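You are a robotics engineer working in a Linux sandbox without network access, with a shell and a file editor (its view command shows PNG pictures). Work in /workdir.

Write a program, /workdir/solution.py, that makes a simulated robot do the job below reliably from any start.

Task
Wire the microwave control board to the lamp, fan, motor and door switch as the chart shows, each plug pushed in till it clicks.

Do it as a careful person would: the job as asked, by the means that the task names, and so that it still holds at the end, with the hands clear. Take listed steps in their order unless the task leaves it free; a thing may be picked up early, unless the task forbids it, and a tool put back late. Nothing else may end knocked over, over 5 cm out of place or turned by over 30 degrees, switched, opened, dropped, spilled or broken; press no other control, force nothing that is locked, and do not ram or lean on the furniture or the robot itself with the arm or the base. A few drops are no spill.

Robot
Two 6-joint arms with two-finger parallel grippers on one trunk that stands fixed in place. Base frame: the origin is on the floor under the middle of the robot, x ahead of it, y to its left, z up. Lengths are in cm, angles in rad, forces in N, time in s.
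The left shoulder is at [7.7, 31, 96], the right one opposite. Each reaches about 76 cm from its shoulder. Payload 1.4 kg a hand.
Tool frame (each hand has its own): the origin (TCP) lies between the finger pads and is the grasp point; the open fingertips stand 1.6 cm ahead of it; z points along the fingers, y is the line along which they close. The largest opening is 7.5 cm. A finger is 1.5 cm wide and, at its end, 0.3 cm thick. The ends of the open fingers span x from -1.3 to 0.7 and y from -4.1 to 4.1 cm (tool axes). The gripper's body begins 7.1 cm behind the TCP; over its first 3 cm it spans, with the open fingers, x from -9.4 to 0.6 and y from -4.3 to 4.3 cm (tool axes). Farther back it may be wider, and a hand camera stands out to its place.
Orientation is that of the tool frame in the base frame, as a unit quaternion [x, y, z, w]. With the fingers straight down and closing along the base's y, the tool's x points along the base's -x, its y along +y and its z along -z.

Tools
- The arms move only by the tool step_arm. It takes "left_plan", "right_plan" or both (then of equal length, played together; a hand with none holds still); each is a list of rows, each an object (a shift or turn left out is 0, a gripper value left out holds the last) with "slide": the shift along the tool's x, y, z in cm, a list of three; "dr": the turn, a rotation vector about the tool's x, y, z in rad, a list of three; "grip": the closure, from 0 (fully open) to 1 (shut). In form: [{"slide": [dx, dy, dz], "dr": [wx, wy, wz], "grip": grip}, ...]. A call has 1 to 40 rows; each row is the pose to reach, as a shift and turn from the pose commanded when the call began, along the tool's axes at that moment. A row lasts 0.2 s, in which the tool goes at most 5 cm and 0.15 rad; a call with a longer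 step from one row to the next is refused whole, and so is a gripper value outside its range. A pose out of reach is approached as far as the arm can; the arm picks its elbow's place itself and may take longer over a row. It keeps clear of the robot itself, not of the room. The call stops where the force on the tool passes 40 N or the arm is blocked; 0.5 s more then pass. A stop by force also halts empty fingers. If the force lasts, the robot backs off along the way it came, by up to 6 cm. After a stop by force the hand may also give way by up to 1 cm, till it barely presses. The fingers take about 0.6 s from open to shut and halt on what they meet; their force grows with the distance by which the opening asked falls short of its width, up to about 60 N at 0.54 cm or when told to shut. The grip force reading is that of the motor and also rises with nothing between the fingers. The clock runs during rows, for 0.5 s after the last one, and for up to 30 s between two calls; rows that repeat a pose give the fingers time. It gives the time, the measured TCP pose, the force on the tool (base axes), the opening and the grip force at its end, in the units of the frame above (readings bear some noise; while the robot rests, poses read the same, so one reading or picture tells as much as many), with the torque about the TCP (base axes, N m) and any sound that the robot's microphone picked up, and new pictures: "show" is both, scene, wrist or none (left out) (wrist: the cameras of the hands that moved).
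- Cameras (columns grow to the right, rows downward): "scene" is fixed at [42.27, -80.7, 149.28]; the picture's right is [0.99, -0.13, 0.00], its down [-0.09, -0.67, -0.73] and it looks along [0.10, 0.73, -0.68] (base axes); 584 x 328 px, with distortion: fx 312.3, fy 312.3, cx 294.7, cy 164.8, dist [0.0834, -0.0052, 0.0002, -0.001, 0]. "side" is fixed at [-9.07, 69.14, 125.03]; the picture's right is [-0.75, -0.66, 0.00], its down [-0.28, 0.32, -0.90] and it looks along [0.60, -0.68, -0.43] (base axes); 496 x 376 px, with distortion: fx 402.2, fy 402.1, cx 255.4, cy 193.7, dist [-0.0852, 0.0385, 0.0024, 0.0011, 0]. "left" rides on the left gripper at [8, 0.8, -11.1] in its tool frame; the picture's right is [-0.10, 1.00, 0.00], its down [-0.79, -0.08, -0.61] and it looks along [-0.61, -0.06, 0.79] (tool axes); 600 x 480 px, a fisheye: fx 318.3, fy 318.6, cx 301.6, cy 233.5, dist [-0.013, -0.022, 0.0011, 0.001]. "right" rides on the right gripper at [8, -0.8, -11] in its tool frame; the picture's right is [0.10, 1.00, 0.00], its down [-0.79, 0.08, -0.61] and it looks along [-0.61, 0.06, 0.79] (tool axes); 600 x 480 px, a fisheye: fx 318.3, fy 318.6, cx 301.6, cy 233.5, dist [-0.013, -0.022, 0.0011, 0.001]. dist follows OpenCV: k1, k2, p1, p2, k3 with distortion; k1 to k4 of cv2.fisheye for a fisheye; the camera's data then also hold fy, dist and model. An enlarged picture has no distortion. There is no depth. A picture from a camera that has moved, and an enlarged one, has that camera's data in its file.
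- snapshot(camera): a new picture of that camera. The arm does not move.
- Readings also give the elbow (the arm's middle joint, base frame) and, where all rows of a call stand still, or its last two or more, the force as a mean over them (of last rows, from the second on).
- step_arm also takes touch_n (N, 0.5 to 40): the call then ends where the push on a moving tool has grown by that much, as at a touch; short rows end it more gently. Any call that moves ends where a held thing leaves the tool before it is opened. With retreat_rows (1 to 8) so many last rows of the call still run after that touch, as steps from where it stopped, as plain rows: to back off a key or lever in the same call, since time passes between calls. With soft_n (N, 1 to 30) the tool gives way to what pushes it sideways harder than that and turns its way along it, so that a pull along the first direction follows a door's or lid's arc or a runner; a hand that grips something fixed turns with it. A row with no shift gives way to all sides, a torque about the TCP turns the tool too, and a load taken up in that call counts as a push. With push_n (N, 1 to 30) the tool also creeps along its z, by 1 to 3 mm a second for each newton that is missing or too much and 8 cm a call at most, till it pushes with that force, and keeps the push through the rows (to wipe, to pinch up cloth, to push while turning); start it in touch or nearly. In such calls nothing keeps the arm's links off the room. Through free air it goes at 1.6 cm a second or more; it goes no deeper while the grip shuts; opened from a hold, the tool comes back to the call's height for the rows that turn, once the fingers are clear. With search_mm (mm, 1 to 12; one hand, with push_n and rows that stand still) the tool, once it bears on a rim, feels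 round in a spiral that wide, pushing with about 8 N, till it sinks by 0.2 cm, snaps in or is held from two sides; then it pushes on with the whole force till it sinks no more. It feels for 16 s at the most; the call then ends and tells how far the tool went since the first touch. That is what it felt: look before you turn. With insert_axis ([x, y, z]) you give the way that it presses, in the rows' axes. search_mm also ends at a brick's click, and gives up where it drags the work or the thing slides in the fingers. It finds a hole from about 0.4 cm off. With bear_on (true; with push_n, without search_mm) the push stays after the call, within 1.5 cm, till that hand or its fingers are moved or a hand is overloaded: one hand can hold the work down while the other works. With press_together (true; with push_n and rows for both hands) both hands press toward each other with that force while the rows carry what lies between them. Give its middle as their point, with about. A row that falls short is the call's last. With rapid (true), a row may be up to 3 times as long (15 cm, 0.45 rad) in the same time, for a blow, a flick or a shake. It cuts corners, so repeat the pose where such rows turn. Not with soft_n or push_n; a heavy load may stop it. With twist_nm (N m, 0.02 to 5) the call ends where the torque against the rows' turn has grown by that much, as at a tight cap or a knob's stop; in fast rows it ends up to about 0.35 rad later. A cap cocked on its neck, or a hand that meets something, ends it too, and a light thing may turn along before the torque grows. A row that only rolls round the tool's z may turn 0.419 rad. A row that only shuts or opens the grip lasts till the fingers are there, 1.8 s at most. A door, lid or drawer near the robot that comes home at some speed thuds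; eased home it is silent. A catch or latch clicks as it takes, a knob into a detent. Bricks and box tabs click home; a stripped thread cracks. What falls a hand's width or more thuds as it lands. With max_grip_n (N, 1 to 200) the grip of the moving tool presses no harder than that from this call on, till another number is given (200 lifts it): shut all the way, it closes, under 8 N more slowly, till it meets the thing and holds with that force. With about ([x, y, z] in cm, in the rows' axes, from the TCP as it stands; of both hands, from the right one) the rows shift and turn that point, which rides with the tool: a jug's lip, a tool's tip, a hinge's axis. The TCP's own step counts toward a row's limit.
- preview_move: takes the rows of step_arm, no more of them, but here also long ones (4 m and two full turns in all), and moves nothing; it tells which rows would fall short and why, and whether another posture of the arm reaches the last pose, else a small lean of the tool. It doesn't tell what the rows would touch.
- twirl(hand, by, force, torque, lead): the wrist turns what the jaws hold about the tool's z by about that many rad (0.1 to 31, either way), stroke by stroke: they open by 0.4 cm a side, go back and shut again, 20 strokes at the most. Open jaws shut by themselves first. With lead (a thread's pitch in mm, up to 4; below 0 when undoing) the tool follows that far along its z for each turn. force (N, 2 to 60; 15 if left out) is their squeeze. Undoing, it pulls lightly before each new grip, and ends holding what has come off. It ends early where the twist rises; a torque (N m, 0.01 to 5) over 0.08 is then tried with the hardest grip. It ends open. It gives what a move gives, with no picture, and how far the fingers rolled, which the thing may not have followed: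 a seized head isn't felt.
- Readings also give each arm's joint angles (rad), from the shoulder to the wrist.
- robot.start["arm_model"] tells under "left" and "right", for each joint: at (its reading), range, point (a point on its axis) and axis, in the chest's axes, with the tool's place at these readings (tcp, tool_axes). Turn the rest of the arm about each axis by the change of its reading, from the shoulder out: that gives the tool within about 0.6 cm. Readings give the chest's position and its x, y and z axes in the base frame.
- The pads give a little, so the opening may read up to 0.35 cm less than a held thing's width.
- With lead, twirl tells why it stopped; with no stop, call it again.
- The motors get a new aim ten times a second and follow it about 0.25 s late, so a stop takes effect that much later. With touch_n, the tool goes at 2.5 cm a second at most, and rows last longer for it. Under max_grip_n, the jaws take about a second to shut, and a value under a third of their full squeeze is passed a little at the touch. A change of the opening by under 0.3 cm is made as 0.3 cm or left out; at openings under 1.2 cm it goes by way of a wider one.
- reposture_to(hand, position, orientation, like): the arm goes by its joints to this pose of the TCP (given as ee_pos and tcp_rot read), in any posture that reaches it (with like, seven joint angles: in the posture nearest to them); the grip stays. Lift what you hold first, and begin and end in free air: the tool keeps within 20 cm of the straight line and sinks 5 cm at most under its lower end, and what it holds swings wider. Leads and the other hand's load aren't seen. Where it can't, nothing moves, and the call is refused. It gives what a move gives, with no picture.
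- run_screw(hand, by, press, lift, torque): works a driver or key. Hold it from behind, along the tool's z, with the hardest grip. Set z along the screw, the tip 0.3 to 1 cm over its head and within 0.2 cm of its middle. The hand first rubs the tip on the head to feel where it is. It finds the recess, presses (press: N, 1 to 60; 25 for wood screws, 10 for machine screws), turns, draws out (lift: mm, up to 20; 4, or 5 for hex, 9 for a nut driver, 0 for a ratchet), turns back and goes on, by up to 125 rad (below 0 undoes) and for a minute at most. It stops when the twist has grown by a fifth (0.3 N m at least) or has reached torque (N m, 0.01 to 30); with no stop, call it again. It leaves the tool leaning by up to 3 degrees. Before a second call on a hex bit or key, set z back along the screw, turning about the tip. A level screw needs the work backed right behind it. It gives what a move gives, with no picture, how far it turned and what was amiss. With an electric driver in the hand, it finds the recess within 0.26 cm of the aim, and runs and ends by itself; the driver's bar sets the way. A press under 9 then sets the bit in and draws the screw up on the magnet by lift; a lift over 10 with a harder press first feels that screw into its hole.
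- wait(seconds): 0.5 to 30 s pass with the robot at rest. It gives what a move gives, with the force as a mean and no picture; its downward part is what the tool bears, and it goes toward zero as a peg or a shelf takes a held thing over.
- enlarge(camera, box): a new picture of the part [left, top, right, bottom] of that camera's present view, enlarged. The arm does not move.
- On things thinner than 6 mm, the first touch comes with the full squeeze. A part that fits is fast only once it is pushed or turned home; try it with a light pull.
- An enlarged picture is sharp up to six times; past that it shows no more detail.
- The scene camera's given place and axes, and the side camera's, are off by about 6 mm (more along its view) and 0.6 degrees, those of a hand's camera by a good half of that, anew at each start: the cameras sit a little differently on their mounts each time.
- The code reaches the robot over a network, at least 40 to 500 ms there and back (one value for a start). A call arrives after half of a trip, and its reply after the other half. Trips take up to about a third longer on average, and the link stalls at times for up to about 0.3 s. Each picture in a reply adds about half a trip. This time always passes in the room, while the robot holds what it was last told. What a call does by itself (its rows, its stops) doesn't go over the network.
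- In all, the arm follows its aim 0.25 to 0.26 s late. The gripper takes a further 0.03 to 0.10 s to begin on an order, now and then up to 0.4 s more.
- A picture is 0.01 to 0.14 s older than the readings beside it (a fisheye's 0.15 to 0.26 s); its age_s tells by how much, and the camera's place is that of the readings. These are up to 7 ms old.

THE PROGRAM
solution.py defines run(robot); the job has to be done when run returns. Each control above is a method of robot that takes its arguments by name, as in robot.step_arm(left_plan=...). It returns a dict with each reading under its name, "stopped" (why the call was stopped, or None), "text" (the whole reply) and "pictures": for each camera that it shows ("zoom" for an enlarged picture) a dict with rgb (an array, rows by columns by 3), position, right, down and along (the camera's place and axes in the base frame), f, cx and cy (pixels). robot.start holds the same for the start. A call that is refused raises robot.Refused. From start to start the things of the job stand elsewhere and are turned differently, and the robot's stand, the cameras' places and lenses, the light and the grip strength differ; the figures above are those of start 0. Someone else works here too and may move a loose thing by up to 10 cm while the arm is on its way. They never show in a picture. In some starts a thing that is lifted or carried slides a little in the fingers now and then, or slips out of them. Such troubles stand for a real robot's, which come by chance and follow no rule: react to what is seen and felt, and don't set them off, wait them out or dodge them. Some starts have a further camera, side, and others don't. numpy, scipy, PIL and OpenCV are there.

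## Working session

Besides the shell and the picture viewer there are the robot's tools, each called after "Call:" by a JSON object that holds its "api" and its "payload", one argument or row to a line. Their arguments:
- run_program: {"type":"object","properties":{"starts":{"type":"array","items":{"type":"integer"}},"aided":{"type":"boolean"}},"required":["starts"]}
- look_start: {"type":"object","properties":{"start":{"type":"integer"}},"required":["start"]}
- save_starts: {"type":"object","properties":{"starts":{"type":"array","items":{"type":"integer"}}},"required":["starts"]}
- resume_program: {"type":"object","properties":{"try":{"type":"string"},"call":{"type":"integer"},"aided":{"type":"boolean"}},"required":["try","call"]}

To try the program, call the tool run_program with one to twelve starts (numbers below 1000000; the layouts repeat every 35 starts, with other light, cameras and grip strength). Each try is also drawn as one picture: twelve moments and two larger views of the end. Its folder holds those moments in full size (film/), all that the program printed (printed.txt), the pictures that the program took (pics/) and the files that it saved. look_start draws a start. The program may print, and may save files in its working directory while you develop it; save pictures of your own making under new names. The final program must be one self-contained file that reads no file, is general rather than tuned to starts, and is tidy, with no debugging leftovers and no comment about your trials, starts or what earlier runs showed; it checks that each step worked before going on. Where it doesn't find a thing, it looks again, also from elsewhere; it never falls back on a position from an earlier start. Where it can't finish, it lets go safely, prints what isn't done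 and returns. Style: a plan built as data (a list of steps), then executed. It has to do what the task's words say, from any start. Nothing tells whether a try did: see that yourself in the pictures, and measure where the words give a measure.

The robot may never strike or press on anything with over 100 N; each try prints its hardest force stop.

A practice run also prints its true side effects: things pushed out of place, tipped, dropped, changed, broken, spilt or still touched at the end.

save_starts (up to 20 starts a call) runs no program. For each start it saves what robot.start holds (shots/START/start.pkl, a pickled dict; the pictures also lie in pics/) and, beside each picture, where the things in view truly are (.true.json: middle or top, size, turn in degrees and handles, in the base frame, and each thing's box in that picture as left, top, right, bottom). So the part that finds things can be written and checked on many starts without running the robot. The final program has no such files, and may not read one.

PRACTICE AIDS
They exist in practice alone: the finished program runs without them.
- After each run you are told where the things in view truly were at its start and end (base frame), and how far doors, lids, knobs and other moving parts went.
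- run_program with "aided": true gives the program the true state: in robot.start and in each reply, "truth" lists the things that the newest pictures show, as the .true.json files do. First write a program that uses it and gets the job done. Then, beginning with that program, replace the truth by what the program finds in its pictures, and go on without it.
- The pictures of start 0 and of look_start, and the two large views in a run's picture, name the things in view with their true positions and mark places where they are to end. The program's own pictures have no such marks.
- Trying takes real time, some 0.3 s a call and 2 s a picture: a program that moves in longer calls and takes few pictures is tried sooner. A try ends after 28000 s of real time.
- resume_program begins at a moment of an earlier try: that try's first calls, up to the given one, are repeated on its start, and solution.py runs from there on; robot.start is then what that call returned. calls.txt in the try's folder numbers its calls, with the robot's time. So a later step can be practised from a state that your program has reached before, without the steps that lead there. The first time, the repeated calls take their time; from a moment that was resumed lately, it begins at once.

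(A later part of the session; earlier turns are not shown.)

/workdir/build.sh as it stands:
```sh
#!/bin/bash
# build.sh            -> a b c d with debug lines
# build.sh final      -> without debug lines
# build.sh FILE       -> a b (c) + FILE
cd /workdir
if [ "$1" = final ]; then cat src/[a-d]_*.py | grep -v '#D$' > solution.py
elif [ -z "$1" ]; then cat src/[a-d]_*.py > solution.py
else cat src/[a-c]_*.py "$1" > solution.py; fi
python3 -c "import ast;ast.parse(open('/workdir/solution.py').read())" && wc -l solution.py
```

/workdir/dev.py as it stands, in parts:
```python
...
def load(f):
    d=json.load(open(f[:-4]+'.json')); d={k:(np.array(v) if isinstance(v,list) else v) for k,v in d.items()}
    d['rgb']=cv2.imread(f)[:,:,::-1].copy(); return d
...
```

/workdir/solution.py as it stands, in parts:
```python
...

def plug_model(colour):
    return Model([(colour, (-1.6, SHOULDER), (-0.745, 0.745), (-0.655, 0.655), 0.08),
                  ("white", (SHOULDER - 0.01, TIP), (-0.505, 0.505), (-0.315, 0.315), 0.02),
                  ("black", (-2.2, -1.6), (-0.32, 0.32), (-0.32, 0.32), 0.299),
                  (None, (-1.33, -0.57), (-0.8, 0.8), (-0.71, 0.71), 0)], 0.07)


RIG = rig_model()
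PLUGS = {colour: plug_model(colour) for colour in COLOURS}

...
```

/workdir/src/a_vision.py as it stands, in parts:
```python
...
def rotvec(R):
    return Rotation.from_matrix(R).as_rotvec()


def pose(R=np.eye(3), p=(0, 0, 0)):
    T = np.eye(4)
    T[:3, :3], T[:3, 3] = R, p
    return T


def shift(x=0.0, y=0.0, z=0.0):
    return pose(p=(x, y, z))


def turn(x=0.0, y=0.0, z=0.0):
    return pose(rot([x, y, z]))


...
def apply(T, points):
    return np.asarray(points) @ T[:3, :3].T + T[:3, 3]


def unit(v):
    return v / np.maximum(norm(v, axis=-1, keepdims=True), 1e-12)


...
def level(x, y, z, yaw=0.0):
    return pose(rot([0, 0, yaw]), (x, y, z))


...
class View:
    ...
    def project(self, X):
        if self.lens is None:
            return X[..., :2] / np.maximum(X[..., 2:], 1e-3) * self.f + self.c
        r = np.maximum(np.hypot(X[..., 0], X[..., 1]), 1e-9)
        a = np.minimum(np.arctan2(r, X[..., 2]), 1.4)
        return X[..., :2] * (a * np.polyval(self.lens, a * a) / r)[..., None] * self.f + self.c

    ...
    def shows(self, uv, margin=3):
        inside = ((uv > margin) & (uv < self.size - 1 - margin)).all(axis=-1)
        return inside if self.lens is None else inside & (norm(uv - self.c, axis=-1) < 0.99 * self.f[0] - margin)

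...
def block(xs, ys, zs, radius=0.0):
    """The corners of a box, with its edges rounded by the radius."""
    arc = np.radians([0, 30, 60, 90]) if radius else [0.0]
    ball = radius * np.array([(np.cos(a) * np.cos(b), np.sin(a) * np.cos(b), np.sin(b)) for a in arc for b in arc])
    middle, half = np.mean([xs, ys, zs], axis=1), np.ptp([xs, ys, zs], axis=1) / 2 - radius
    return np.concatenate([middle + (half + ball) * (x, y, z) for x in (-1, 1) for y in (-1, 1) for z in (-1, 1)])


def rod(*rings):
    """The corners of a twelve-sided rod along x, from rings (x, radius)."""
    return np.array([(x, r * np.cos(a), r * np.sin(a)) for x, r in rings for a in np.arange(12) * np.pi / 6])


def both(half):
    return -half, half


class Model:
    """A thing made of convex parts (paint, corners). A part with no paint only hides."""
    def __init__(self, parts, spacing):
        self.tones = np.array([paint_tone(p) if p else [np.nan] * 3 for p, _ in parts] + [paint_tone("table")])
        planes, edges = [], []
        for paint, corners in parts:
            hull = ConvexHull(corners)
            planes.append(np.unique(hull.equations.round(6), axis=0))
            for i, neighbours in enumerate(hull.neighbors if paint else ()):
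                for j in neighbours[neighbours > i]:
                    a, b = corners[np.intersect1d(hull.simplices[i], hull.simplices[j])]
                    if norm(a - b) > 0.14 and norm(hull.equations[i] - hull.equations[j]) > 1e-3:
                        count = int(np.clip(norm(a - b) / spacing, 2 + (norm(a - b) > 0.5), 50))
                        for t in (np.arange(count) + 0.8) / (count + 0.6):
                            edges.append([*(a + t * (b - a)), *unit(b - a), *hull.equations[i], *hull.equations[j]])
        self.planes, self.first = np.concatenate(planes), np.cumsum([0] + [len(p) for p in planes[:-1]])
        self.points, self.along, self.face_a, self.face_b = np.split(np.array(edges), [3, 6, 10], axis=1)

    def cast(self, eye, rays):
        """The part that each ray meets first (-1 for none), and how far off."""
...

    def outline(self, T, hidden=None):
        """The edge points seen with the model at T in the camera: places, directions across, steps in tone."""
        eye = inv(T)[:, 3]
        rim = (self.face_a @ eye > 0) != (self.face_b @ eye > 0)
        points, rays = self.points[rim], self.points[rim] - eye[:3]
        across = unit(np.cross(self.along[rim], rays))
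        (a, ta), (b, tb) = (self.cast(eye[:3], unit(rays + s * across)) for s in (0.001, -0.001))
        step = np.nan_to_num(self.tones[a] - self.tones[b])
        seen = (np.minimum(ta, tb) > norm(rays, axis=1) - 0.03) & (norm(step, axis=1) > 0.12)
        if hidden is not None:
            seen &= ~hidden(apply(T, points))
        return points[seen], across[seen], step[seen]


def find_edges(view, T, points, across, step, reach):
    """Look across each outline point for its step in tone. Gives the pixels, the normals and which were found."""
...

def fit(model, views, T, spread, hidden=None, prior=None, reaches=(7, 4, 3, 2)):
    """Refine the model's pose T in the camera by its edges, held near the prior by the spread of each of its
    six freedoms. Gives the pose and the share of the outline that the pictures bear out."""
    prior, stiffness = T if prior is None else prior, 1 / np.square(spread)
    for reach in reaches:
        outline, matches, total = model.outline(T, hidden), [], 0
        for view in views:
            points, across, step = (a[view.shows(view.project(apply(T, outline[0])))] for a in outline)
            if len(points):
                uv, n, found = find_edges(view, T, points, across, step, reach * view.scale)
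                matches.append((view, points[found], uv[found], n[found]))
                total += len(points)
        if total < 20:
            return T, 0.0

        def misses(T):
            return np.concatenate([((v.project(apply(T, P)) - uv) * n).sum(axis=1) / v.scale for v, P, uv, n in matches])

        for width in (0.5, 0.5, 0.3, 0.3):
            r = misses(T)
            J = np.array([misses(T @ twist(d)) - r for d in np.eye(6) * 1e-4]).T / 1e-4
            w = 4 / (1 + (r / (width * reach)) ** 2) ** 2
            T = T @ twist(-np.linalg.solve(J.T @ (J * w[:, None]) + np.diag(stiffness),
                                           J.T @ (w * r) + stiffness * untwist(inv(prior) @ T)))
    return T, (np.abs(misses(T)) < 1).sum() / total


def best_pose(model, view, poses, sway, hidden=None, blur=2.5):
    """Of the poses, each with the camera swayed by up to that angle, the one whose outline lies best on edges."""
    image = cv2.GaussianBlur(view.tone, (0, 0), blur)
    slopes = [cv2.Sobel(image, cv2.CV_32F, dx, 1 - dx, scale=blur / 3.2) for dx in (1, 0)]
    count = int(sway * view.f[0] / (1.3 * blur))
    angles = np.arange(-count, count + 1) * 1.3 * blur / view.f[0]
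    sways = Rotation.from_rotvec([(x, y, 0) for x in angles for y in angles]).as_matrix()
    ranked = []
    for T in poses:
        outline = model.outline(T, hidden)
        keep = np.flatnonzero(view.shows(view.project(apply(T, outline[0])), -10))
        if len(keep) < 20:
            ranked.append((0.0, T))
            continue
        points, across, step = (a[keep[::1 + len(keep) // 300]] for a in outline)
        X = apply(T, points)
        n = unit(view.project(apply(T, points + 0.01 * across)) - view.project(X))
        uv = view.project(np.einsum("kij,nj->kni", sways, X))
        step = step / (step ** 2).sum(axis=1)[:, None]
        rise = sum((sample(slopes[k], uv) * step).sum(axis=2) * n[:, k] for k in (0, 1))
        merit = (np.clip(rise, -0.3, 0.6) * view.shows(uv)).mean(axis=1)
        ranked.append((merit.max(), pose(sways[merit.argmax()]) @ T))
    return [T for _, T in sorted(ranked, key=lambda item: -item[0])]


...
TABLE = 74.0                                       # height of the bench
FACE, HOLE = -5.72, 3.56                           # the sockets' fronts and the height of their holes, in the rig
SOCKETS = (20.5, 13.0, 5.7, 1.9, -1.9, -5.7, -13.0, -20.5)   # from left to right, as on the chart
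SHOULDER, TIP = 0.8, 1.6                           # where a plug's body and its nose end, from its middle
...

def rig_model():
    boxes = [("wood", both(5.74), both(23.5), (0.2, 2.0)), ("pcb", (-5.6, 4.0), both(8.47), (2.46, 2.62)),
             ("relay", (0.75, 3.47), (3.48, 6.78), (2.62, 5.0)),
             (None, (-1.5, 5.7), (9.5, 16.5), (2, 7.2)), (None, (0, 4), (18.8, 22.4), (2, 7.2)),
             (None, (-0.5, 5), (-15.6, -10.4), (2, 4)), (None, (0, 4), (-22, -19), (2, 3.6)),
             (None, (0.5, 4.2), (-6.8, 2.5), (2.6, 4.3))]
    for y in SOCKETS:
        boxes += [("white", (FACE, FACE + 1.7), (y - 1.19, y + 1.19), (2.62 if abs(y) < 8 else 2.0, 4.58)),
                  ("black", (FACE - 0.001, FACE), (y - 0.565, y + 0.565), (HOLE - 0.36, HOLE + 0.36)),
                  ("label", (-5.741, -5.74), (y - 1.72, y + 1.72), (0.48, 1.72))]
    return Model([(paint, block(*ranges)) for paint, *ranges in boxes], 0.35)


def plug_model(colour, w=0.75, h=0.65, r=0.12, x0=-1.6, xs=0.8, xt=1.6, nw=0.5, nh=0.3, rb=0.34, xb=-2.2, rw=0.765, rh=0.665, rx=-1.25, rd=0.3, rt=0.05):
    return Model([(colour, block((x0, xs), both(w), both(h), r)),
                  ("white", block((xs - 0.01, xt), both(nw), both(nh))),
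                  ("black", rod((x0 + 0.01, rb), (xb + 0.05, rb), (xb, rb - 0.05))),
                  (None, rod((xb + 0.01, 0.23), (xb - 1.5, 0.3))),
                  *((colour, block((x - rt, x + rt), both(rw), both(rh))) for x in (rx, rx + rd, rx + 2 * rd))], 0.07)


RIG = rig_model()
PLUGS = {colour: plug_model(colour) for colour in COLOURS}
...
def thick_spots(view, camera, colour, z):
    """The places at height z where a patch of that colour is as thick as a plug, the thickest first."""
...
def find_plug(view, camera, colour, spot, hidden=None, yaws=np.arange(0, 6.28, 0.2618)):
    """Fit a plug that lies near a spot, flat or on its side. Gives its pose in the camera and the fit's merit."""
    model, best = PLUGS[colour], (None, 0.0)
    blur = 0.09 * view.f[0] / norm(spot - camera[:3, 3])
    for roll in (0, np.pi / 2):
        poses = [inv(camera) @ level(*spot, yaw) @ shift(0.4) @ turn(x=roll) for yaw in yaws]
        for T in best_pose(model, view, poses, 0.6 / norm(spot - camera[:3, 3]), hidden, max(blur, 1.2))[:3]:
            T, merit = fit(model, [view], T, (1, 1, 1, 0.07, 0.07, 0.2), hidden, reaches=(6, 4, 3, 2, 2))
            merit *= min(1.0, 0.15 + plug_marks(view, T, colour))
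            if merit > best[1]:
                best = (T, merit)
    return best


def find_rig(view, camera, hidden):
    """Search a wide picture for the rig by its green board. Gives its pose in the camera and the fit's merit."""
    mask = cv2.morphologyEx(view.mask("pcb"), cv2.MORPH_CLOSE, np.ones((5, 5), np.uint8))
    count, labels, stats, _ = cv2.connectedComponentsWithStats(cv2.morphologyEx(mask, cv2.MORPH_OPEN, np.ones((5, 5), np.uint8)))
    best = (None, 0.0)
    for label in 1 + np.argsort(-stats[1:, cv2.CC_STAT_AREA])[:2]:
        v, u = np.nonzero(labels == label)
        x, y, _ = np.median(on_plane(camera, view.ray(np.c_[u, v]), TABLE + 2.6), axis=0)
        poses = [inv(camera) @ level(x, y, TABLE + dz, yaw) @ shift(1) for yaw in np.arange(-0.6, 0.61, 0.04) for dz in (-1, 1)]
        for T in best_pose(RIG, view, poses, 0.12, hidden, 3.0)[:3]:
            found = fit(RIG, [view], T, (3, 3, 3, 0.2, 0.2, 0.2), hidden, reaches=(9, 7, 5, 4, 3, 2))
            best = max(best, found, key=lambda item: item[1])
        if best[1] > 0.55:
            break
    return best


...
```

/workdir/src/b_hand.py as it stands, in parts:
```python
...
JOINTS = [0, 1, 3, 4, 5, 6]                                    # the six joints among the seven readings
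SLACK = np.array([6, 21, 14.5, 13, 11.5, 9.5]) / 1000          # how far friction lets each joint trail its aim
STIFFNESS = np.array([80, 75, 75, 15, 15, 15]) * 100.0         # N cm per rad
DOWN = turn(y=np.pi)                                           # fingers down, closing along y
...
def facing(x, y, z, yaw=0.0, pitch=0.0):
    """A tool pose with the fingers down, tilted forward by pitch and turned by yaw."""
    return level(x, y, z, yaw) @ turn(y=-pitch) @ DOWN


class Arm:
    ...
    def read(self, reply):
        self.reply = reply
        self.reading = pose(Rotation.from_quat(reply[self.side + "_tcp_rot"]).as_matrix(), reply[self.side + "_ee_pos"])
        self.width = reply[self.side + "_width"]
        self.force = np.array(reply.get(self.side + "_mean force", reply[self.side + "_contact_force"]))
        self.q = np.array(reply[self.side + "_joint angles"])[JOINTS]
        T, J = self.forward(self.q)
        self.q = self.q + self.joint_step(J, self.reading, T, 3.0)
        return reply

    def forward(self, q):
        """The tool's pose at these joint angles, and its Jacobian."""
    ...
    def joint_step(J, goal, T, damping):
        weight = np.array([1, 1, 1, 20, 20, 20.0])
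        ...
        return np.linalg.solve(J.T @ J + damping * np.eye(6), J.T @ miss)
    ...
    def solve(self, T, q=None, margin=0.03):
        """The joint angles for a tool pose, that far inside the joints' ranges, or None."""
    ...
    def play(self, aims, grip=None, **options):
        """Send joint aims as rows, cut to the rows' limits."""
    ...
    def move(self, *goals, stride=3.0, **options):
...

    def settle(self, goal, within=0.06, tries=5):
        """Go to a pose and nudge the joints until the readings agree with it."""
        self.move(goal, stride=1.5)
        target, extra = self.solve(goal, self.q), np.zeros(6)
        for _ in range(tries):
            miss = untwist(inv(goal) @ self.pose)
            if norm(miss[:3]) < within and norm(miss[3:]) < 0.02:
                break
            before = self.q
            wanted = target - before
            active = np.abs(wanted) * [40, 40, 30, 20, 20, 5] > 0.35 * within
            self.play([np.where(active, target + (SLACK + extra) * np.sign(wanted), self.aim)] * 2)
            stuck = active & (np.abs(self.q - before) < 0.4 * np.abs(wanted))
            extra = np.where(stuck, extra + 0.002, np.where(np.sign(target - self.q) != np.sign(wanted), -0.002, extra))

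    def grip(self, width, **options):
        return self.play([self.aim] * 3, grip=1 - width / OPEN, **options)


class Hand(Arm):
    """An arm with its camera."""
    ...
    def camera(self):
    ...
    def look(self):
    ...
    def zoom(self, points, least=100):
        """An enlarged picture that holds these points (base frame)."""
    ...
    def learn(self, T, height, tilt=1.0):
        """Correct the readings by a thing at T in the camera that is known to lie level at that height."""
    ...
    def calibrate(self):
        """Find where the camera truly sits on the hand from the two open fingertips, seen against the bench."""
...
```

View /workdir/m.png

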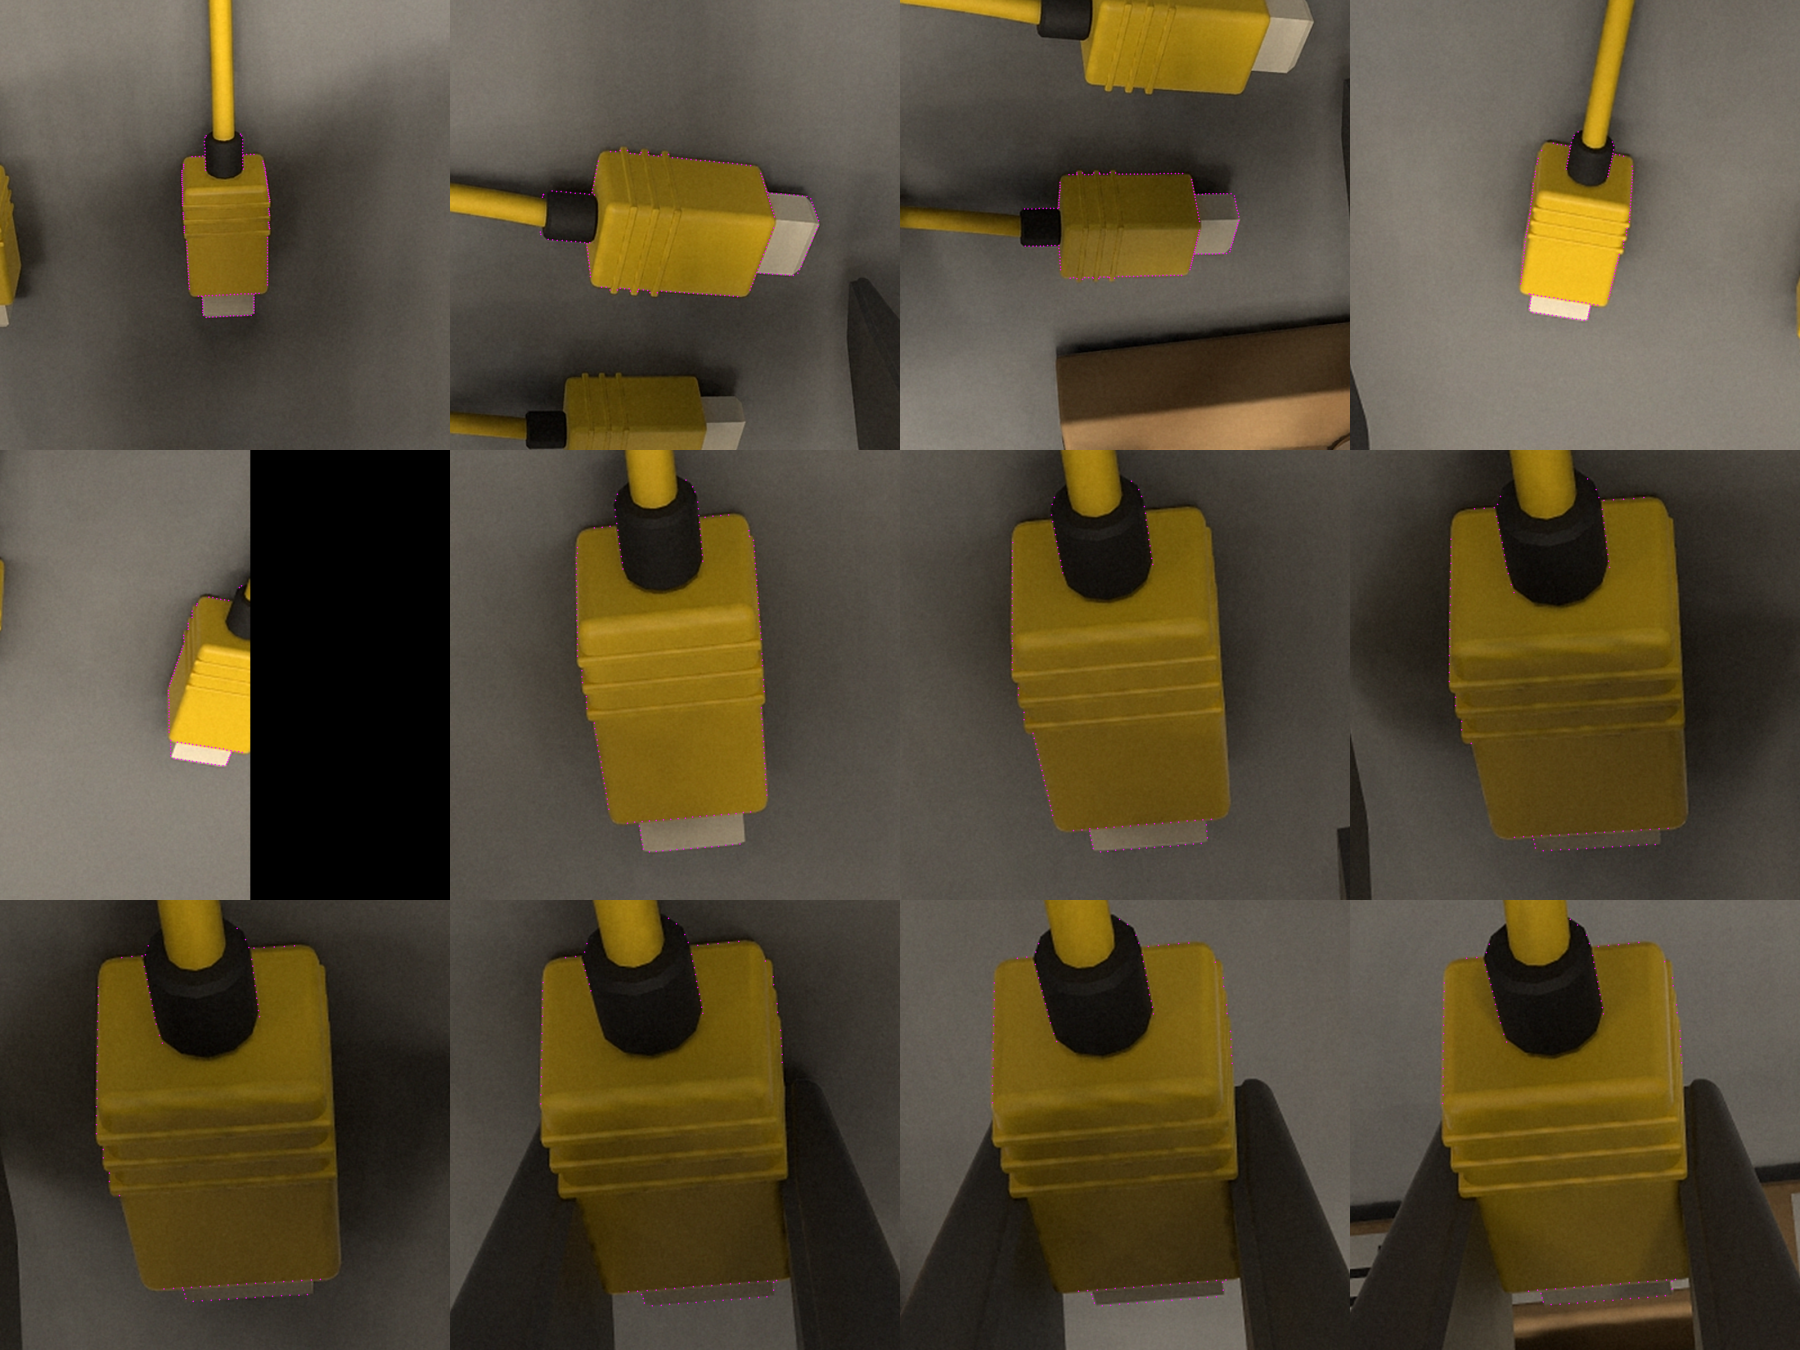

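```bash
cd /workdir && python3 - <<'E'
s=open('src/a_vision.py').read()
old=s[s.index("def plug_model"):s.index("RIG = rig_model()")]
new='''def plug_model(colour):
    return Model([(colour, block((-1.6, SHOULDER), both(0.745), both(0.655), 0.11)),
                  ("white", block((SHOULDER - 0.01, TIP - 0.03), both(0.505), both(0.302))),
                  ("black", rod((-1.59, 0.339), (-2.3, 0.339), (-2.35, 0.29))),
                  (None, rod((-2.34, 0.23), (-3.8, 0.3))),
                  *((colour, block((x - 0.046, x + 0.046), both(0.78), both(0.66))) for x in (-1.25, -0.95, -0.65))], 0.07)


'''
s=s.replace(old,new)
open('src/a_vision.py','w').write(s)
E
cat > e2.py <<'E'

import pickle
def run(robot):
    H=Hand(robot,'left'); log=[]
    H.move(facing(38,5,84,0,.44))
    a0=H.q.copy()
    def rec(tag): log.append((tag,H.aim.copy(),H.q.copy(),np.array(H.reply['left_joint angles'])[JOINTS],H.reading.copy(),H.force))
    for k in list(range(0,20))+list(range(20,-20,-1))+list(range(-20,21)):
        H.play([a0+k*0.002]); rec('stair')
    rng=np.random.default_rng(0)
    for amp,half,n in ((1.3,1,8),(1.8,1,10),(1.3,2,8),(2.5,1,14)):
        for rep in range(6):
            c=a0+rng.uniform(-.012,.012,6)
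            H.play([c+SLACK*amp*(1-0.7*i/n)*(-1)**(i+rep) for i in range(n) for _ in range(half)]+[c]); rec(f'dither{amp}_{half}')
    pickle.dump(log,open('log.pkl','wb'))
E
./build.sh e2.py
```

```text
607 solution.py
```

Call:
{"api": "run_program", "payload": {
  "starts": [0],
  "aided": true
}}

```text
start 0: the program ran to its end; ended at 195 s after 126 calls; force stops 0; side effects: none; picture: runs/009_start0/film.png
truly, at the start (base frame, cm): yellow harness lead middle [43.0, 30.6, 74.2]; yellow harness plug middle [53.7, 29.7, 74.6], turned -108.0 degrees; yellow harness plug middle [52.2, 25.2, 74.6], turned -108.0 degrees; blue harness lead middle [48.6, 43.8, 74.2]; blue harness plug middle [59.3, 43.0, 74.6], turned -108.0 degrees; blue harness plug middle [57.8, 38.4, 74.6], turned -108.0 degrees; red harness lead middle [58.8, -46.8, 74.2]; red harness plug middle [67.5, -40.5, 74.6], turned -67.0 degrees; red harness plug middle [69.4, -44.9, 74.6], turned -67.0 degrees; green harness lead middle [46.0, -31.3, 74.2]; green harness plug middle [56.8, -30.5, 74.6], turned -99.0 degrees; green harness plug middle [56.0, -35.3, 74.6], turned -99.0 degrees
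truly, at the end (base frame, cm): yellow harness lead middle [43.0, 30.6, 74.2]; yellow harness plug middle [53.7, 29.7, 74.6], turned -108.0 degrees; yellow harness plug middle [52.2, 25.2, 74.6], turned -108.0 degrees; blue harness lead middle [48.6, 43.8, 74.2]; blue harness plug middle [59.3, 43.0, 74.6], turned -108.0 degrees; blue harness plug middle [57.8, 38.4, 74.6], turned -108.0 degrees; red harness lead middle [58.8, -46.8, 74.2]; red harness plug middle [67.5, -40.5, 74.6], turned -67.0 degrees; red harness plug middle [69.4, -44.9, 74.6], turned -67.0 degrees; green harness lead middle [46.0, -31.3, 74.2]; green harness plug middle [56.8, -30.5, 74.6], turned -99.0 degrees; green harness plug middle [56.0, -35.3, 74.6], turned -99.0 degrees; test rig middle [51.8, -3.4, 77.6], turned -98.0 degrees; wiring chart middle [79.1, -2.5, 87.3], turned -75.0 degrees
```

```bash
cd /workdir && python3 - <<'E'
import pickle, numpy as np, cv2
np.set_printoptions(suppress=True,precision=1,linewidth=200)
L=pickle.load(open('runs/009_start0/log.pkl','rb'))
S=[l for l in L if l[0]=='stair']; a=np.array([l[1] for l in S]); q=np.array([l[2] for l in S]); a0=a[0]
im=np.full((800,1200,3),255,np.uint8)
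for j in range(6):
    ox,oy=200+400*(j%3),200+400*(j//3)
    cv2.line(im,(ox-190,oy+190),(ox+190,oy-190),(200,200,200)); cv2.putText(im,f'j{j}',(ox-180,oy-170),0,.6,(0,0,0))
    for g in range(-40,41,10): cv2.line(im,(ox+int(g*4.5),oy-185),(ox+int(g*4.5),oy+185),(235,235,235)); cv2.line(im,(ox-185,oy+int(g*4.5)),(ox+185,oy+int(g*4.5)),(235,235,235))
    P=np.c_[ox+(a[:,j]-a0[j])*4500,oy-(q[:,j]-a0[j])*4500].astype(np.int32)
    cv2.polylines(im,[P],False,(255,0,0))
    for p in P: cv2.circle(im,tuple(p),2,(0,0,255),-1)
cv2.imwrite('m.png',im)
for l in L:
    if l[0]!='stair': print(l[0],(l[2]-l[1])*1000)
E
```

```text
dither1.3_1 [5.2 9.6 7.3 7.5 7.7 5.7]
dither1.3_1 [ 5.1 -0.4 -2.3 -2.   3.8  7.2]
dither1.3_1 [ 1.3 14.5 -3.3 12.4  3.6 -2. ]
dither1.3_1 [ 5.9  4.3  6.3  9.5  3.  -4. ]
dither1.3_1 [ 0.8  5.8 -2.8 -0.4  3.7 -2.1]
dither1.3_1 [1.6 6.  4.6 7.4 6.9 4.9]
dither1.8_1 [3.8 1.5 0.9 5.5 4.5 2. ]
dither1.8_1 [ 0.3 -0.1  4.1  3.6 -1.  -1.7]
dither1.8_1 [ 2.8  1.7 -3.1  6.6 -2.   0.1]
dither1.8_1 [ 0.  -0.   1.4  5.6  1.9  2.1]
dither1.8_1 [0.4 0.8 0.  5.7 0.7 3.7]
dither1.8_1 [ 1.5 -1.4  3.4  2.1 -0.7  0.4]
dither1.3_2 [-0.9  1.9  4.3  4.8  1.3  0.2]
dither1.3_2 [-0.2  2.9 -0.6  4.1  0.1  1.2]
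dither1.3_2 [3.5 0.4 5.1 0.3 2.1 1. ]
dither1.3_2 [ 0.  -2.   1.3  6.5 -1.4  1.7]
dither1.3_2 [2.7 0.2 1.  3.5 1.3 1.3]
dither1.3_2 [ 0.4 -1.2  0.3  4.  -1.5 -3. ]
dither2.5_1 [ 1.3 -0.1  6.1  1.8  0.8  1.6]
dither2.5_1 [ 1.3  1.2 -3.2  6.2 -2.6 -0.9]
dither2.5_1 [1.9 1.6 3.9 6.4 0.9 2.3]
dither2.5_1 [-0.2 -1.6  3.1  4.8  0.2  1.3]
dither2.5_1 [1.6 2.9 1.9 2.4 0.5 2.7]
dither2.5_1 [ 0.4 -0.9  6.5 -0.4 -1.5  1.2]
```

View /workdir/m.png

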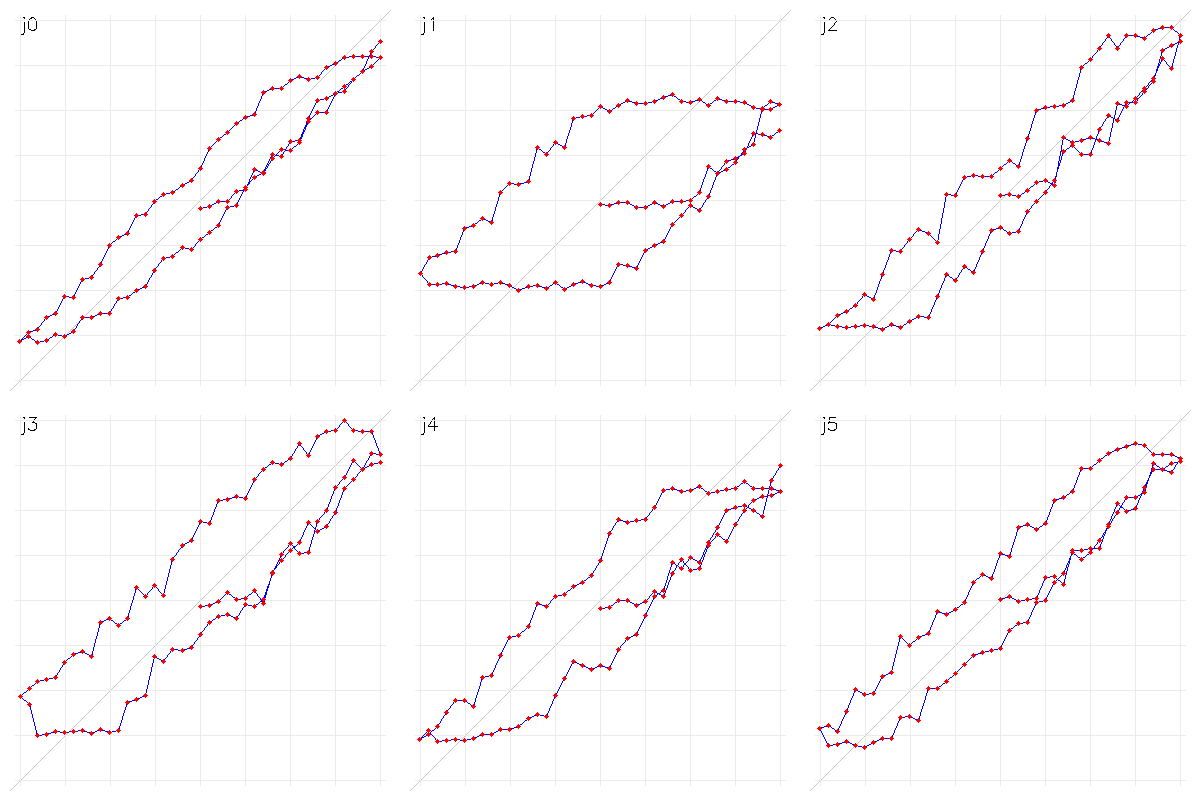

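```bash
cd /workdir && python3 - <<'E'
import pickle, numpy as np, cv2
np.set_printoptions(suppress=True,precision=1,linewidth=200)
L=pickle.load(open('runs/009_start0/log.pkl','rb'))
S=[l for l in L if l[0]=='stair']; a0=S[0][1]
for l in S[:34]: print(((l[1]-a0)*1000)[0].round(),(l[3]-a0)*1000,(l[2]-a0)*1000,(l[4][:3,3]-S[0][4][:3,3])*10,l[5])
E
cat runs/008_start0/pics/053_zoom.json
```

```text
0.0 [-1.9 -1.9  0.9  0.4 -1.7 -0.8] [-2.  -1.1  0.9 -1.3 -1.8  0.2] [0. 0. 0.] [-0.2  0.1 -0.2]
2.0 [-1.9 -1.9  0.9  0.4 -1.7 -0.8] [-1.4 -1.3  1.3 -1.3 -1.7  0.7] [-0.2 -0.1  0. ] [ 1.9 -0.2  0.9]
4.0 [-1.9 -1.9  0.9  0.4 -1.7 -0.8] [-0.4 -0.5  0.8 -0.4 -0.1 -0.4] [-0.4 -0.1 -0.2] [-0.6  0.4  0.3]
6.0 [-1.9 -1.9  1.9  0.4 -1.7 -0.8] [-0.4 -0.6  2.1  1.6 -0.1  0. ] [-1.1  0.5 -0.6] [ 0.7 -0.9  0.4]
8.0 [ 2.1 -1.9  3.9  0.4 -1.7 -0.8] [ 1.9 -1.7  3.9  0.  -1.2  0.4] [-1.9 -0.3 -0.6] [1. 0. 0.]
10.0 [ 2.1 -1.9  3.9  1.4 -1.7  5.2] [ 2.4 -1.8  4.3  0.3 -0.3  4.9] [-2.1 -0.4 -0.7] [-0.4  0.9  1. ]
12.0 [ 7.1 -1.9  3.9  1.4  0.3  5.2] [ 6.8 -0.6  3.2  2.1  2.   5.1] [-3.1 -1.4 -0.9] [-0.2  1.1  0.4]
14.0 [ 7.1 -1.9 12.9  1.4  2.3  5.2] [ 6.  -1.5 13.9 -0.8  0.9  3.5] [-5.3  0.8 -3.3] [ 1.2 -0.6  0.7]
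16.0 [11.1  0.1 12.9  5.4  5.3 12.2] [ 9.2 -0.4 12.7  6.1  5.9 10.9] [-6.6  1.  -3.6] [-0.4  1.1  1.8]
18.0 [11.1  0.1 12.9 10.4  7.3 10.2] [11.3 -0.3 13.2  8.8  9.  10.9] [-7.4  1.3 -3.8] [-0.4  0.9  1. ]
20.0 [12.1  0.1 12.9 12.4  7.3 12.2] [11.  -0.2 14.  10.9  6.5 11.5] [-8.2  1.6 -4.2] [0.2 0.8 1.5]
22.0 [12.1  2.1 14.9 12.4  7.3 10.2] [12.7  1.7 13.3 12.7  7.  11.5] [-8.9  1.4 -4.8] [0.  0.9 2.2]
24.0 [18.1  7.1 14.9 15.4 12.3 17.2] [17.4  7.5 12.6 17.2 12.  16.8] [-10.7   1.4  -6.9] [0.7 1.  1. ]
26.0 [19.1  7.1 19.9 17.4 14.3 20.2] [19.5  6.  21.5 15.3 14.5 21.4] [-12.9   2.6  -8.5] [1.4 0.8 1.1]
28.0 [19.1  7.1 20.9 17.4 14.3 20.2] [19.3  6.8 20.8 16.4 12.9 19.7] [-13.1   2.6  -8.7] [0.4 1.5 1.3]
30.0 [23.1  9.1 20.9 21.4 16.3 20.2] [23.7  8.2 22.5 19.4 16.8 20.2] [-14.9   2.8  -9.7] [ 0.3 -0.1  1. ]
32.0 [25.1 10.1 26.9 24.4 19.3 24.2] [25.2 11.2 24.7 24.8 19.9 24.9] [-16.8   4.2 -11.5] [-0.2  1.2  0.5]
34.0 [26.1 12.1 27.9 26.4 21.3 27.2] [26.7 12.4 26.9 26.7 22.  29. ] [-18.    4.8 -12.5] [1.7 0.4 2.3]
36.0 [28.1 21.1 29.9 31.4 23.3 29.2] [28.5 20.4 31.5 28.9 23.  29. ] [-20.8   6.6 -16.6] [0.2 2.2 1.1]
38.0 [30.1 21.1 29.9 31.4 23.3 29.2] [29.6 21.9 29.3 32.5 23.2 28.4] [-21.2   6.5 -16.7] [1.1 0.7 0.6]
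40.0 [32.1 21.1 36.9 31.4 24.3 31.2] [31.7 21.3 36.5 32.3 24.2 31.4] [-23.5   7.6 -18.2] [0.3 1.6 0.7]
38.0 [32.1 21.1 36.9 38.4 24.3 34.2] [31.9 20.2 38.4 37.4 24.7 32.4] [-24.8   8.8 -18.4] [-0.6  2.   0.7]
36.0 [32.1 21.1 36.9 38.4 24.3 34.2] [31.9 20.2 38.4 37.4 24.7 32.4] [-24.8   8.8 -18.4] [-1.4  1.3  0.9]
34.0 [32.1 21.1 36.9 38.4 24.3 34.2] [31.9 20.6 37.7 37.6 24.7 32.4] [-24.7   8.7 -18.4] [0.4 0.9 1.2]
32.0 [32.1 21.1 34.9 38.4 24.3 33.2] [31.7 21.7 36.  39.8 26.4 34.3] [-24.5   8.9 -18.4] [-2.   2.1  0.1]
30.0 [30.1 21.1 34.9 38.4 24.3 33.2] [30.3 22.  36.5 37.6 24.8 34.8] [-24.1   8.9 -18.6] [-1.1  0.7  0.4]
28.0 [30.1 21.1 34.9 38.4 24.3 33.2] [29.5 22.  36.5 37.3 24.6 34.1] [-23.9   9.1 -18.6] [-1.4  1.6  0.4]
26.0 [28.1 21.1 34.9 35.4 24.3 33.2] [27.2 22.5 33.7 36.3 24.1 33.4] [-22.5   8.9 -18.1] [-1.7  0.1 -0.3]
24.0 [26.1 21.1 34.9 35.4 24.3 33.2] [26.8 21.  36.5 32.1 23.8 32.6] [-22.3   8.9 -18.1] [-1.1  0.7  0.3]
22.0 [26.1 21.1 33.9 33.4 24.3 29.2] [27.4 22.2 33.6 34.8 25.1 31. ] [-22.1   8.8 -17.9] [-1.8  1.6 -0.1]
20.0 [26.1 21.1 31.9 31.4 24.3 29.2] [26.5 21.8 31.3 31.5 24.4 29.3] [-20.7   7.9 -17.1] [-0.5  0.8 -0.2]
18.0 [25.1 21.1 27.9 31.4 23.3 29.2] [24.8 21.9 29.5 30.1 24.  29.2] [-19.6   7.7 -16.7] [-3.1  1.2 -1.4]
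16.0 [25.1 21.1 24.9 28.4 23.3 22.2] [24.7 23.3 22.2 30.5 24.7 24.1] [-17.7   6.4 -15.4] [-1.  -0.6 -0.6]
14.0 [25.1 21.1 22.9 28.4 23.3 22.2] [23.8 22.8 21.1 29.  24.2 22.8] [-16.9   6.1 -14.9] [-1.1  1.  -0.3]
{"position": [41.59, 30.56, 86.32], "right": [0.4324, 0.9016, 0.0136], "down": [0.4424, -0.2252, 0.8681], "along": [0.7857, -0.3693, -0.4963], "f": 1832.1, "cx": 407.1, "cy": 544.1, "age_s": 0.206}
```

```bash
cd /workdir && python3 - <<'E'
s=open('src/a_vision.py').read()
old=s[s.index("def fit(model"):s.index("        if total < 20:")]
new='''def fit(pairs, T, spread, hidden=None, prior=None, reaches=(7, 4, 3, 2)):
    """Refine a thing's pose T in the camera by its edges, from pairs of model and view. It is held near the prior
    by the spread of each of its six freedoms. Gives the pose and the share of the outline that is borne out."""
    prior, stiffness = T if prior is None else prior, 1 / np.square(spread)
    for reach in reaches:
        matches, total = [], 0
        for model, view in pairs:
            outline = model.outline(T, hidden)
            points, across, step = (a[view.shows(view.project(apply(T, outline[0])))] for a in outline)
            if len(points):
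                uv, n, found = find_edges(view, T, points, across, step, reach * view.scale)
                matches.append((view, points[found], uv[found], n[found]))
                total += len(points)
'''
s=s.replace(old,new)
s=s.replace("fit(model, [view], T,","fit([(model, view)], T,").replace("fit(RIG, [view], T,","fit([(RIG, view)], T,")
s=s.replace("def rig_model():","def rig_model(spacing):").replace("for paint, *ranges in boxes], 0.35)","for paint, *ranges in boxes], spacing)").replace("RIG = rig_model()","RIG, RIG_CLOSE = rig_model(0.35), rig_model(0.1)")
s=s.replace("2 + (norm(a - b) > 0.5), 50))","2 + (norm(a - b) > 0.5), 17 / spacing))")
s=s.replace("""        rim = (self.face_a @ eye > 0) != (self.face_b @ eye > 0)
""","""        rim = (self.face_a @ eye > 0) != (self.face_b @ eye > 0)
        if view is not None:
            rim &= view.shows(view.project(apply(T, self.points)))
""").replace("def outline(self, T, hidden=None):","def outline(self, T, hidden=None, view=None):")
s=s.replace("""            outline = model.outline(T, hidden)
            points, across, step = (a[view.shows(view.project(apply(T, outline[0])))] for a in outline)
""","""            points, across, step = model.outline(T, hidden, view)
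""")
open('src/a_vision.py','w').write(s)
s=open('src/b_hand.py').read()
old=s[s.index("        self.reading = pose(Rot"):s.index("        return reply")]
new='''        self.width = reply[self.side + "_width"]
        self.force = np.array(reply.get(self.side + "_mean force", reply[self.side + "_contact_force"]))
        q = np.array(reply[self.side + "_joint angles"])[JOINTS]
        T, J = self.forward(q)
        self.reading = pose(T[:3, :3], reply[self.side + "_ee_pos"])
        self.q = q + self.joint_step(J, self.reading, T, 3.0)
'''
s=s.replace(old,new)
s=s.replace("SLACK = np.array([6, 21, 14.5, 13, 11.5, 9.5]) / 1000    ","SLACK = np.array([5.5, 20, 11, 12, 9, 8]) / 1000         ")
old=s[s.index("    def settle("):s.index("    def grip(")]
new='''    def settle(self, goal, within=0.07, loose=(0, 0, 0), tries=8):
        """Go to a pose and nudge the joints until the readings agree with it, less so along the loose direction.
        Shoulder and elbow move in jerks, so the last bit is left to the other joints."""
        self.move(goal, stride=1.5)
        weigh = np.diag([1, 1, 1, 2.0, 2.0, 2.0])
        weigh[:3, :3] -= 0.7 * np.outer(loose, loose)
        for _ in range(tries):
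            now, J = self.pose, weigh @ self.forward(self.q)[1]
            miss = weigh @ np.r_[goal[:3, 3] - now[:3, 3], rotvec(goal[:3, :3] @ now[:3, :3].T)]
            if norm(miss) < within:
                break
            for used in ([0, 3, 4, 5], [0, 1, 3, 4, 5], [0, 1, 2, 3, 4, 5]):
                step = np.zeros(6)
                step[used] = np.linalg.solve(J[:, used].T @ J[:, used] + 0.05 * np.eye(len(used)), J[:, used].T @ miss)
                if norm(miss - J @ step) < 0.8 * within:
                    break
            way, lead = np.sign(step), self.aim - self.q
            lead = way * np.maximum(0.7 * SLACK + np.abs(step), way * lead + np.minimum(np.abs(step), 0.004))
            self.play([np.where(np.abs(step) * norm(J, axis=0) > 0.25 * within, self.q + lead, self.aim)])
        print('settle', _, np.round(goal[:3, 3] - self.pose[:3, 3], 2)) #D

'''
s=s.replace(old,new)
open('src/b_hand.py','w').write(s)
E
cat > ecommon.py <<'E'

import pickle
np.set_printoptions(suppress=True,precision=2,linewidth=200)
N=[0]
def dbg(view,items,tag,hidden=None):
    im=view.rgb[:,:,::-1].copy()
    for model,T in items:
        for u in view.project(apply(T,model.outline(T,hidden,view)[0])):
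            cv2.circle(im,tuple(np.round(u).astype(int)),1,(255,0,255),-1)
    N[0]+=1; cv2.imwrite(f'd{N[0]:03d}_{tag}.jpg',im)
def show(T): 
    return np.r_[T[:3,3],np.degrees(rotvec(T[:3,:3]))]
LOG=open('log.txt','w')
def print(*a): LOG.write(' '.join(map(str,a))+'\n'); LOG.flush()
def hold(pitch): return shift(-0.85,0,-0.3) @ turn(y=-pitch) @ DOWN @ shift(-0.65,0,-1.6)
def plugpts(P): return apply(P,[[x,y,z] for x in (-2.9,2.3) for y in (-1.5,1.5) for z in (-1,1)])
class X:
    def __init__(s,robot,side,c,pitch=0.44):
        s.H=H=Hand(robot,side); s.c=c; s.pitch=pitch; g=H.sign
        H.move(facing(34,14*g,84,0,0)); H.look(); print(H.calibrate())
        H.move(facing(40,12*g,93,0,.45)); v=H.look(); T,m=find_rig(v,H.camera,H.hidden); s.rig=H.learn(T,TABLE); print('rig',show(s.rig),m,np.degrees(H.tilt),H.rise)
    def pick(s,at=(40,30,90,0,.3)):
        H,c=s.H,s.c
        H.move(facing(*at)); v=H.look()
        spots=sorted([p for p in thick_spots(v,H.camera,c,TABLE+.65) if p[0]<85 and 0<p[1]*H.sign<60][:2],key=lambda p:p[1]*H.sign); print(spots)
        z=H.zoom(plugpts(level(*spots[0])))
        T,m=find_plug(z,H.camera,c,spots[0],H.hidden); P=H.learn(T,TABLE+.655,0); print('plug',show(H.camera@T),m,H.rise)
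        H.grip(3.4)
        for up in (4,1.2,0):
            G=shift(z=up)@P@hold(s.pitch)
            H.settle(G,0.12 if up==0 else 0.3)
            z=H.zoom(plugpts(P)); T0=inv(H.camera)@P
            T=best_pose(PLUGS[c],z,[T0],0.06,H.hidden,8)[0]
            T,m=fit([(PLUGS[c],z)],T,(1,1,1,.03,.03,.1),H.hidden); dbg(z,[(PLUGS[c],T)],'plug',H.hidden)
            print(up,'plug',show(H.camera@T),m,H.force); P=H.learn(T,TABLE+.655,0)
        s.B=inv(H.pose)@P; print('before',show(hold(s.pitch)@s.B))
        H.grip(0); print(H.width)
        H.move(shift(z=4)@H.pose); s.inhand()
    def inhand(s,z=None):
        H,c=s.H,s.c
        z=z or H.zoom(plugpts(H.pose@s.B)); T=best_pose(PLUGS[c],z,[inv(H.mount)@s.B],0.02,H.hidden,8)[0]
        T,m=fit([(PLUGS[c],z)],T,(.3,.3,.3,.02,.03,.02),H.hidden); dbg(z,[(PLUGS[c],T)],'held',H.hidden)
        s.B=H.mount@T; print('inhand',show(hold(s.pitch)@s.B),round(m,2))
    @property
    def S(s): return s.rig@shift(FACE-TIP,SOCKETS[s.k],HOLE)
    def rel(s): return inv(s.S)@s.H.pose@s.B
    def sight(s,wide=True):
        H=s.H
        v=H.look() if wide else None
        z=H.zoom(np.r_[plugpts(H.pose@s.B),apply(s.S,[[3,-2,1],[3,2,1]])])
        T=inv(H.camera)@s.rig; hid=H.hidden; pm=PLUGS[s.c]; L=inv(inv(H.mount)@s.B)
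        def hidden(X): return hid(X)|(pm.cast(L[:3,3],unit(X@L[:3,:3].T))[0]>=0)
        if wide:
            T=best_pose(RIG,v,[T],0.05,hidden,2.5)[0]
            T,m=fit([(RIG,v)],T,(2,2,2,.1,.1,.1),hidden); T,m=fit([(RIG,v),(RIG_CLOSE,z)],T,(2,2,2,.1,.1,.1),hidden,reaches=(3,2,2))
        else: T,m=fit([(RIG_CLOSE,z)],T,(.3,.3,.3,.002,.002,.002),hidden)
        s.inhand(z)
        dbg(z,[(RIG_CLOSE,T)],'sock',hidden)
        s.rig=H.learn(T,TABLE)
        print('rig',show(s.rig),round(m,2),np.degrees(H.tilt),round(H.rise,2),'NOSE',show(s.rel()))
    def carry(s,k):
        H=s.H; s.k=k
        here=inv(s.rig)@H.pose@s.B
        H.move(s.rig@shift(FACE-7,here[1,3],HOLE+2)@inv(s.B),s.S@shift(-4,0,2)@inv(s.B),s.S@shift(-1.5,0,0)@inv(s.B))
        s.sight()
E
cat ecommon.py - > e3.py <<'E'
def run(robot):
    x=X(robot,'left','yellow'); H=x.H
    x.pick(); x.carry(3)
    for dy,dz in ((0,0),(0,0.15),(0,-0.15),(0.15,0),(-0.15,0),(0,0.28),(0,-0.28),(0.28,0),(0,0)):
        print('=== trial',dy,dz)
        axis=x.S[:3,0]
        H.settle(x.S@shift(-0.6,dy,dz)@inv(x.B),0.1,axis); x.sight()
        H.settle(x.S@shift(-0.2,dy,dz)@inv(x.B),0.06,axis); print('ready',show(x.rel()))
        q0=H.q.copy()
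        for F in (0,1,2,3,4.5,6):
            d=min(max(x.rel()[0,3],0)+0.15,0.8)
            q=H.solve(x.S@shift(d,dy,dz)@inv(x.B),H.q); J=H.forward(q)[1]
            r=H.play([q+SLACK*np.sign(q-q0)*0.8+J[:3].T@(axis*F)/STIFFNESS]*2)
            print(F,show(x.rel()),H.force,r['stopped'],[k for k in r if 'sound' in k], 'click' in r['text'])
            if x.rel()[0,3]>0.9: break
        x.sight()
        H.move(x.S@shift(-1.0,dy,dz)@inv(x.B),stride=0.7); print('back',show(x.rel()),H.force)
E
./build.sh e3.py
```

```text
682 solution.py
```

Call:
{"api": "run_program", "payload": {
  "starts": [0],
  "aided": true
}}

```text
start 0: the program ran to its end; ended at 232 s after 217 calls; force stops 0; side effects: hn yellow lead b is still touched; picture: runs/010_start0/film.png
truly, at the start (base frame, cm): yellow harness lead middle [43.0, 30.6, 74.2]; yellow harness plug middle [53.7, 29.7, 74.6], turned -108.0 degrees; yellow harness plug middle [52.2, 25.2, 74.6], turned -108.0 degrees; blue harness lead middle [48.6, 43.8, 74.2]; blue harness plug middle [59.3, 43.0, 74.6], turned -108.0 degrees; blue harness plug middle [57.8, 38.4, 74.6], turned -108.0 degrees; red harness lead middle [58.8, -46.8, 74.2]; red harness plug middle [67.5, -40.5, 74.6], turned -67.0 degrees; red harness plug middle [69.4, -44.9, 74.6], turned -67.0 degrees; green harness lead middle [46.0, -31.3, 74.2]; green harness plug middle [56.8, -30.5, 74.6], turned -99.0 degrees; green harness plug middle [56.0, -35.3, 74.6], turned -99.0 degrees
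truly, at the end (base frame, cm): yellow harness lead middle [39.3, 12.1, 74.7]; yellow harness plug middle [49.7, 24.8, 74.6], turned -43.0 degrees; yellow harness plug middle [44.3, 0.0, 76.9], turned -98.0 degrees; blue harness lead middle [48.6, 43.8, 74.2]; blue harness plug middle [59.3, 43.0, 74.6], turned -108.0 degrees; blue harness plug middle [57.8, 38.4, 74.6], turned -108.0 degrees; red harness lead middle [58.8, -46.8, 74.2]; red harness plug middle [67.5, -40.5, 74.6], turned -67.0 degrees; red harness plug middle [69.4, -44.9, 74.6], turned -67.0 degrees; green harness lead middle [46.0, -31.3, 74.2]; green harness plug middle [56.8, -30.5, 74.6], turned -99.0 degrees; green harness plug middle [56.0, -35.3, 74.6], turned -99.0 degrees; test rig middle [51.8, -3.4, 77.6], turned -98.0 degrees; wiring chart middle [79.1, -2.5, 87.3], turned -75.0 degrees
```

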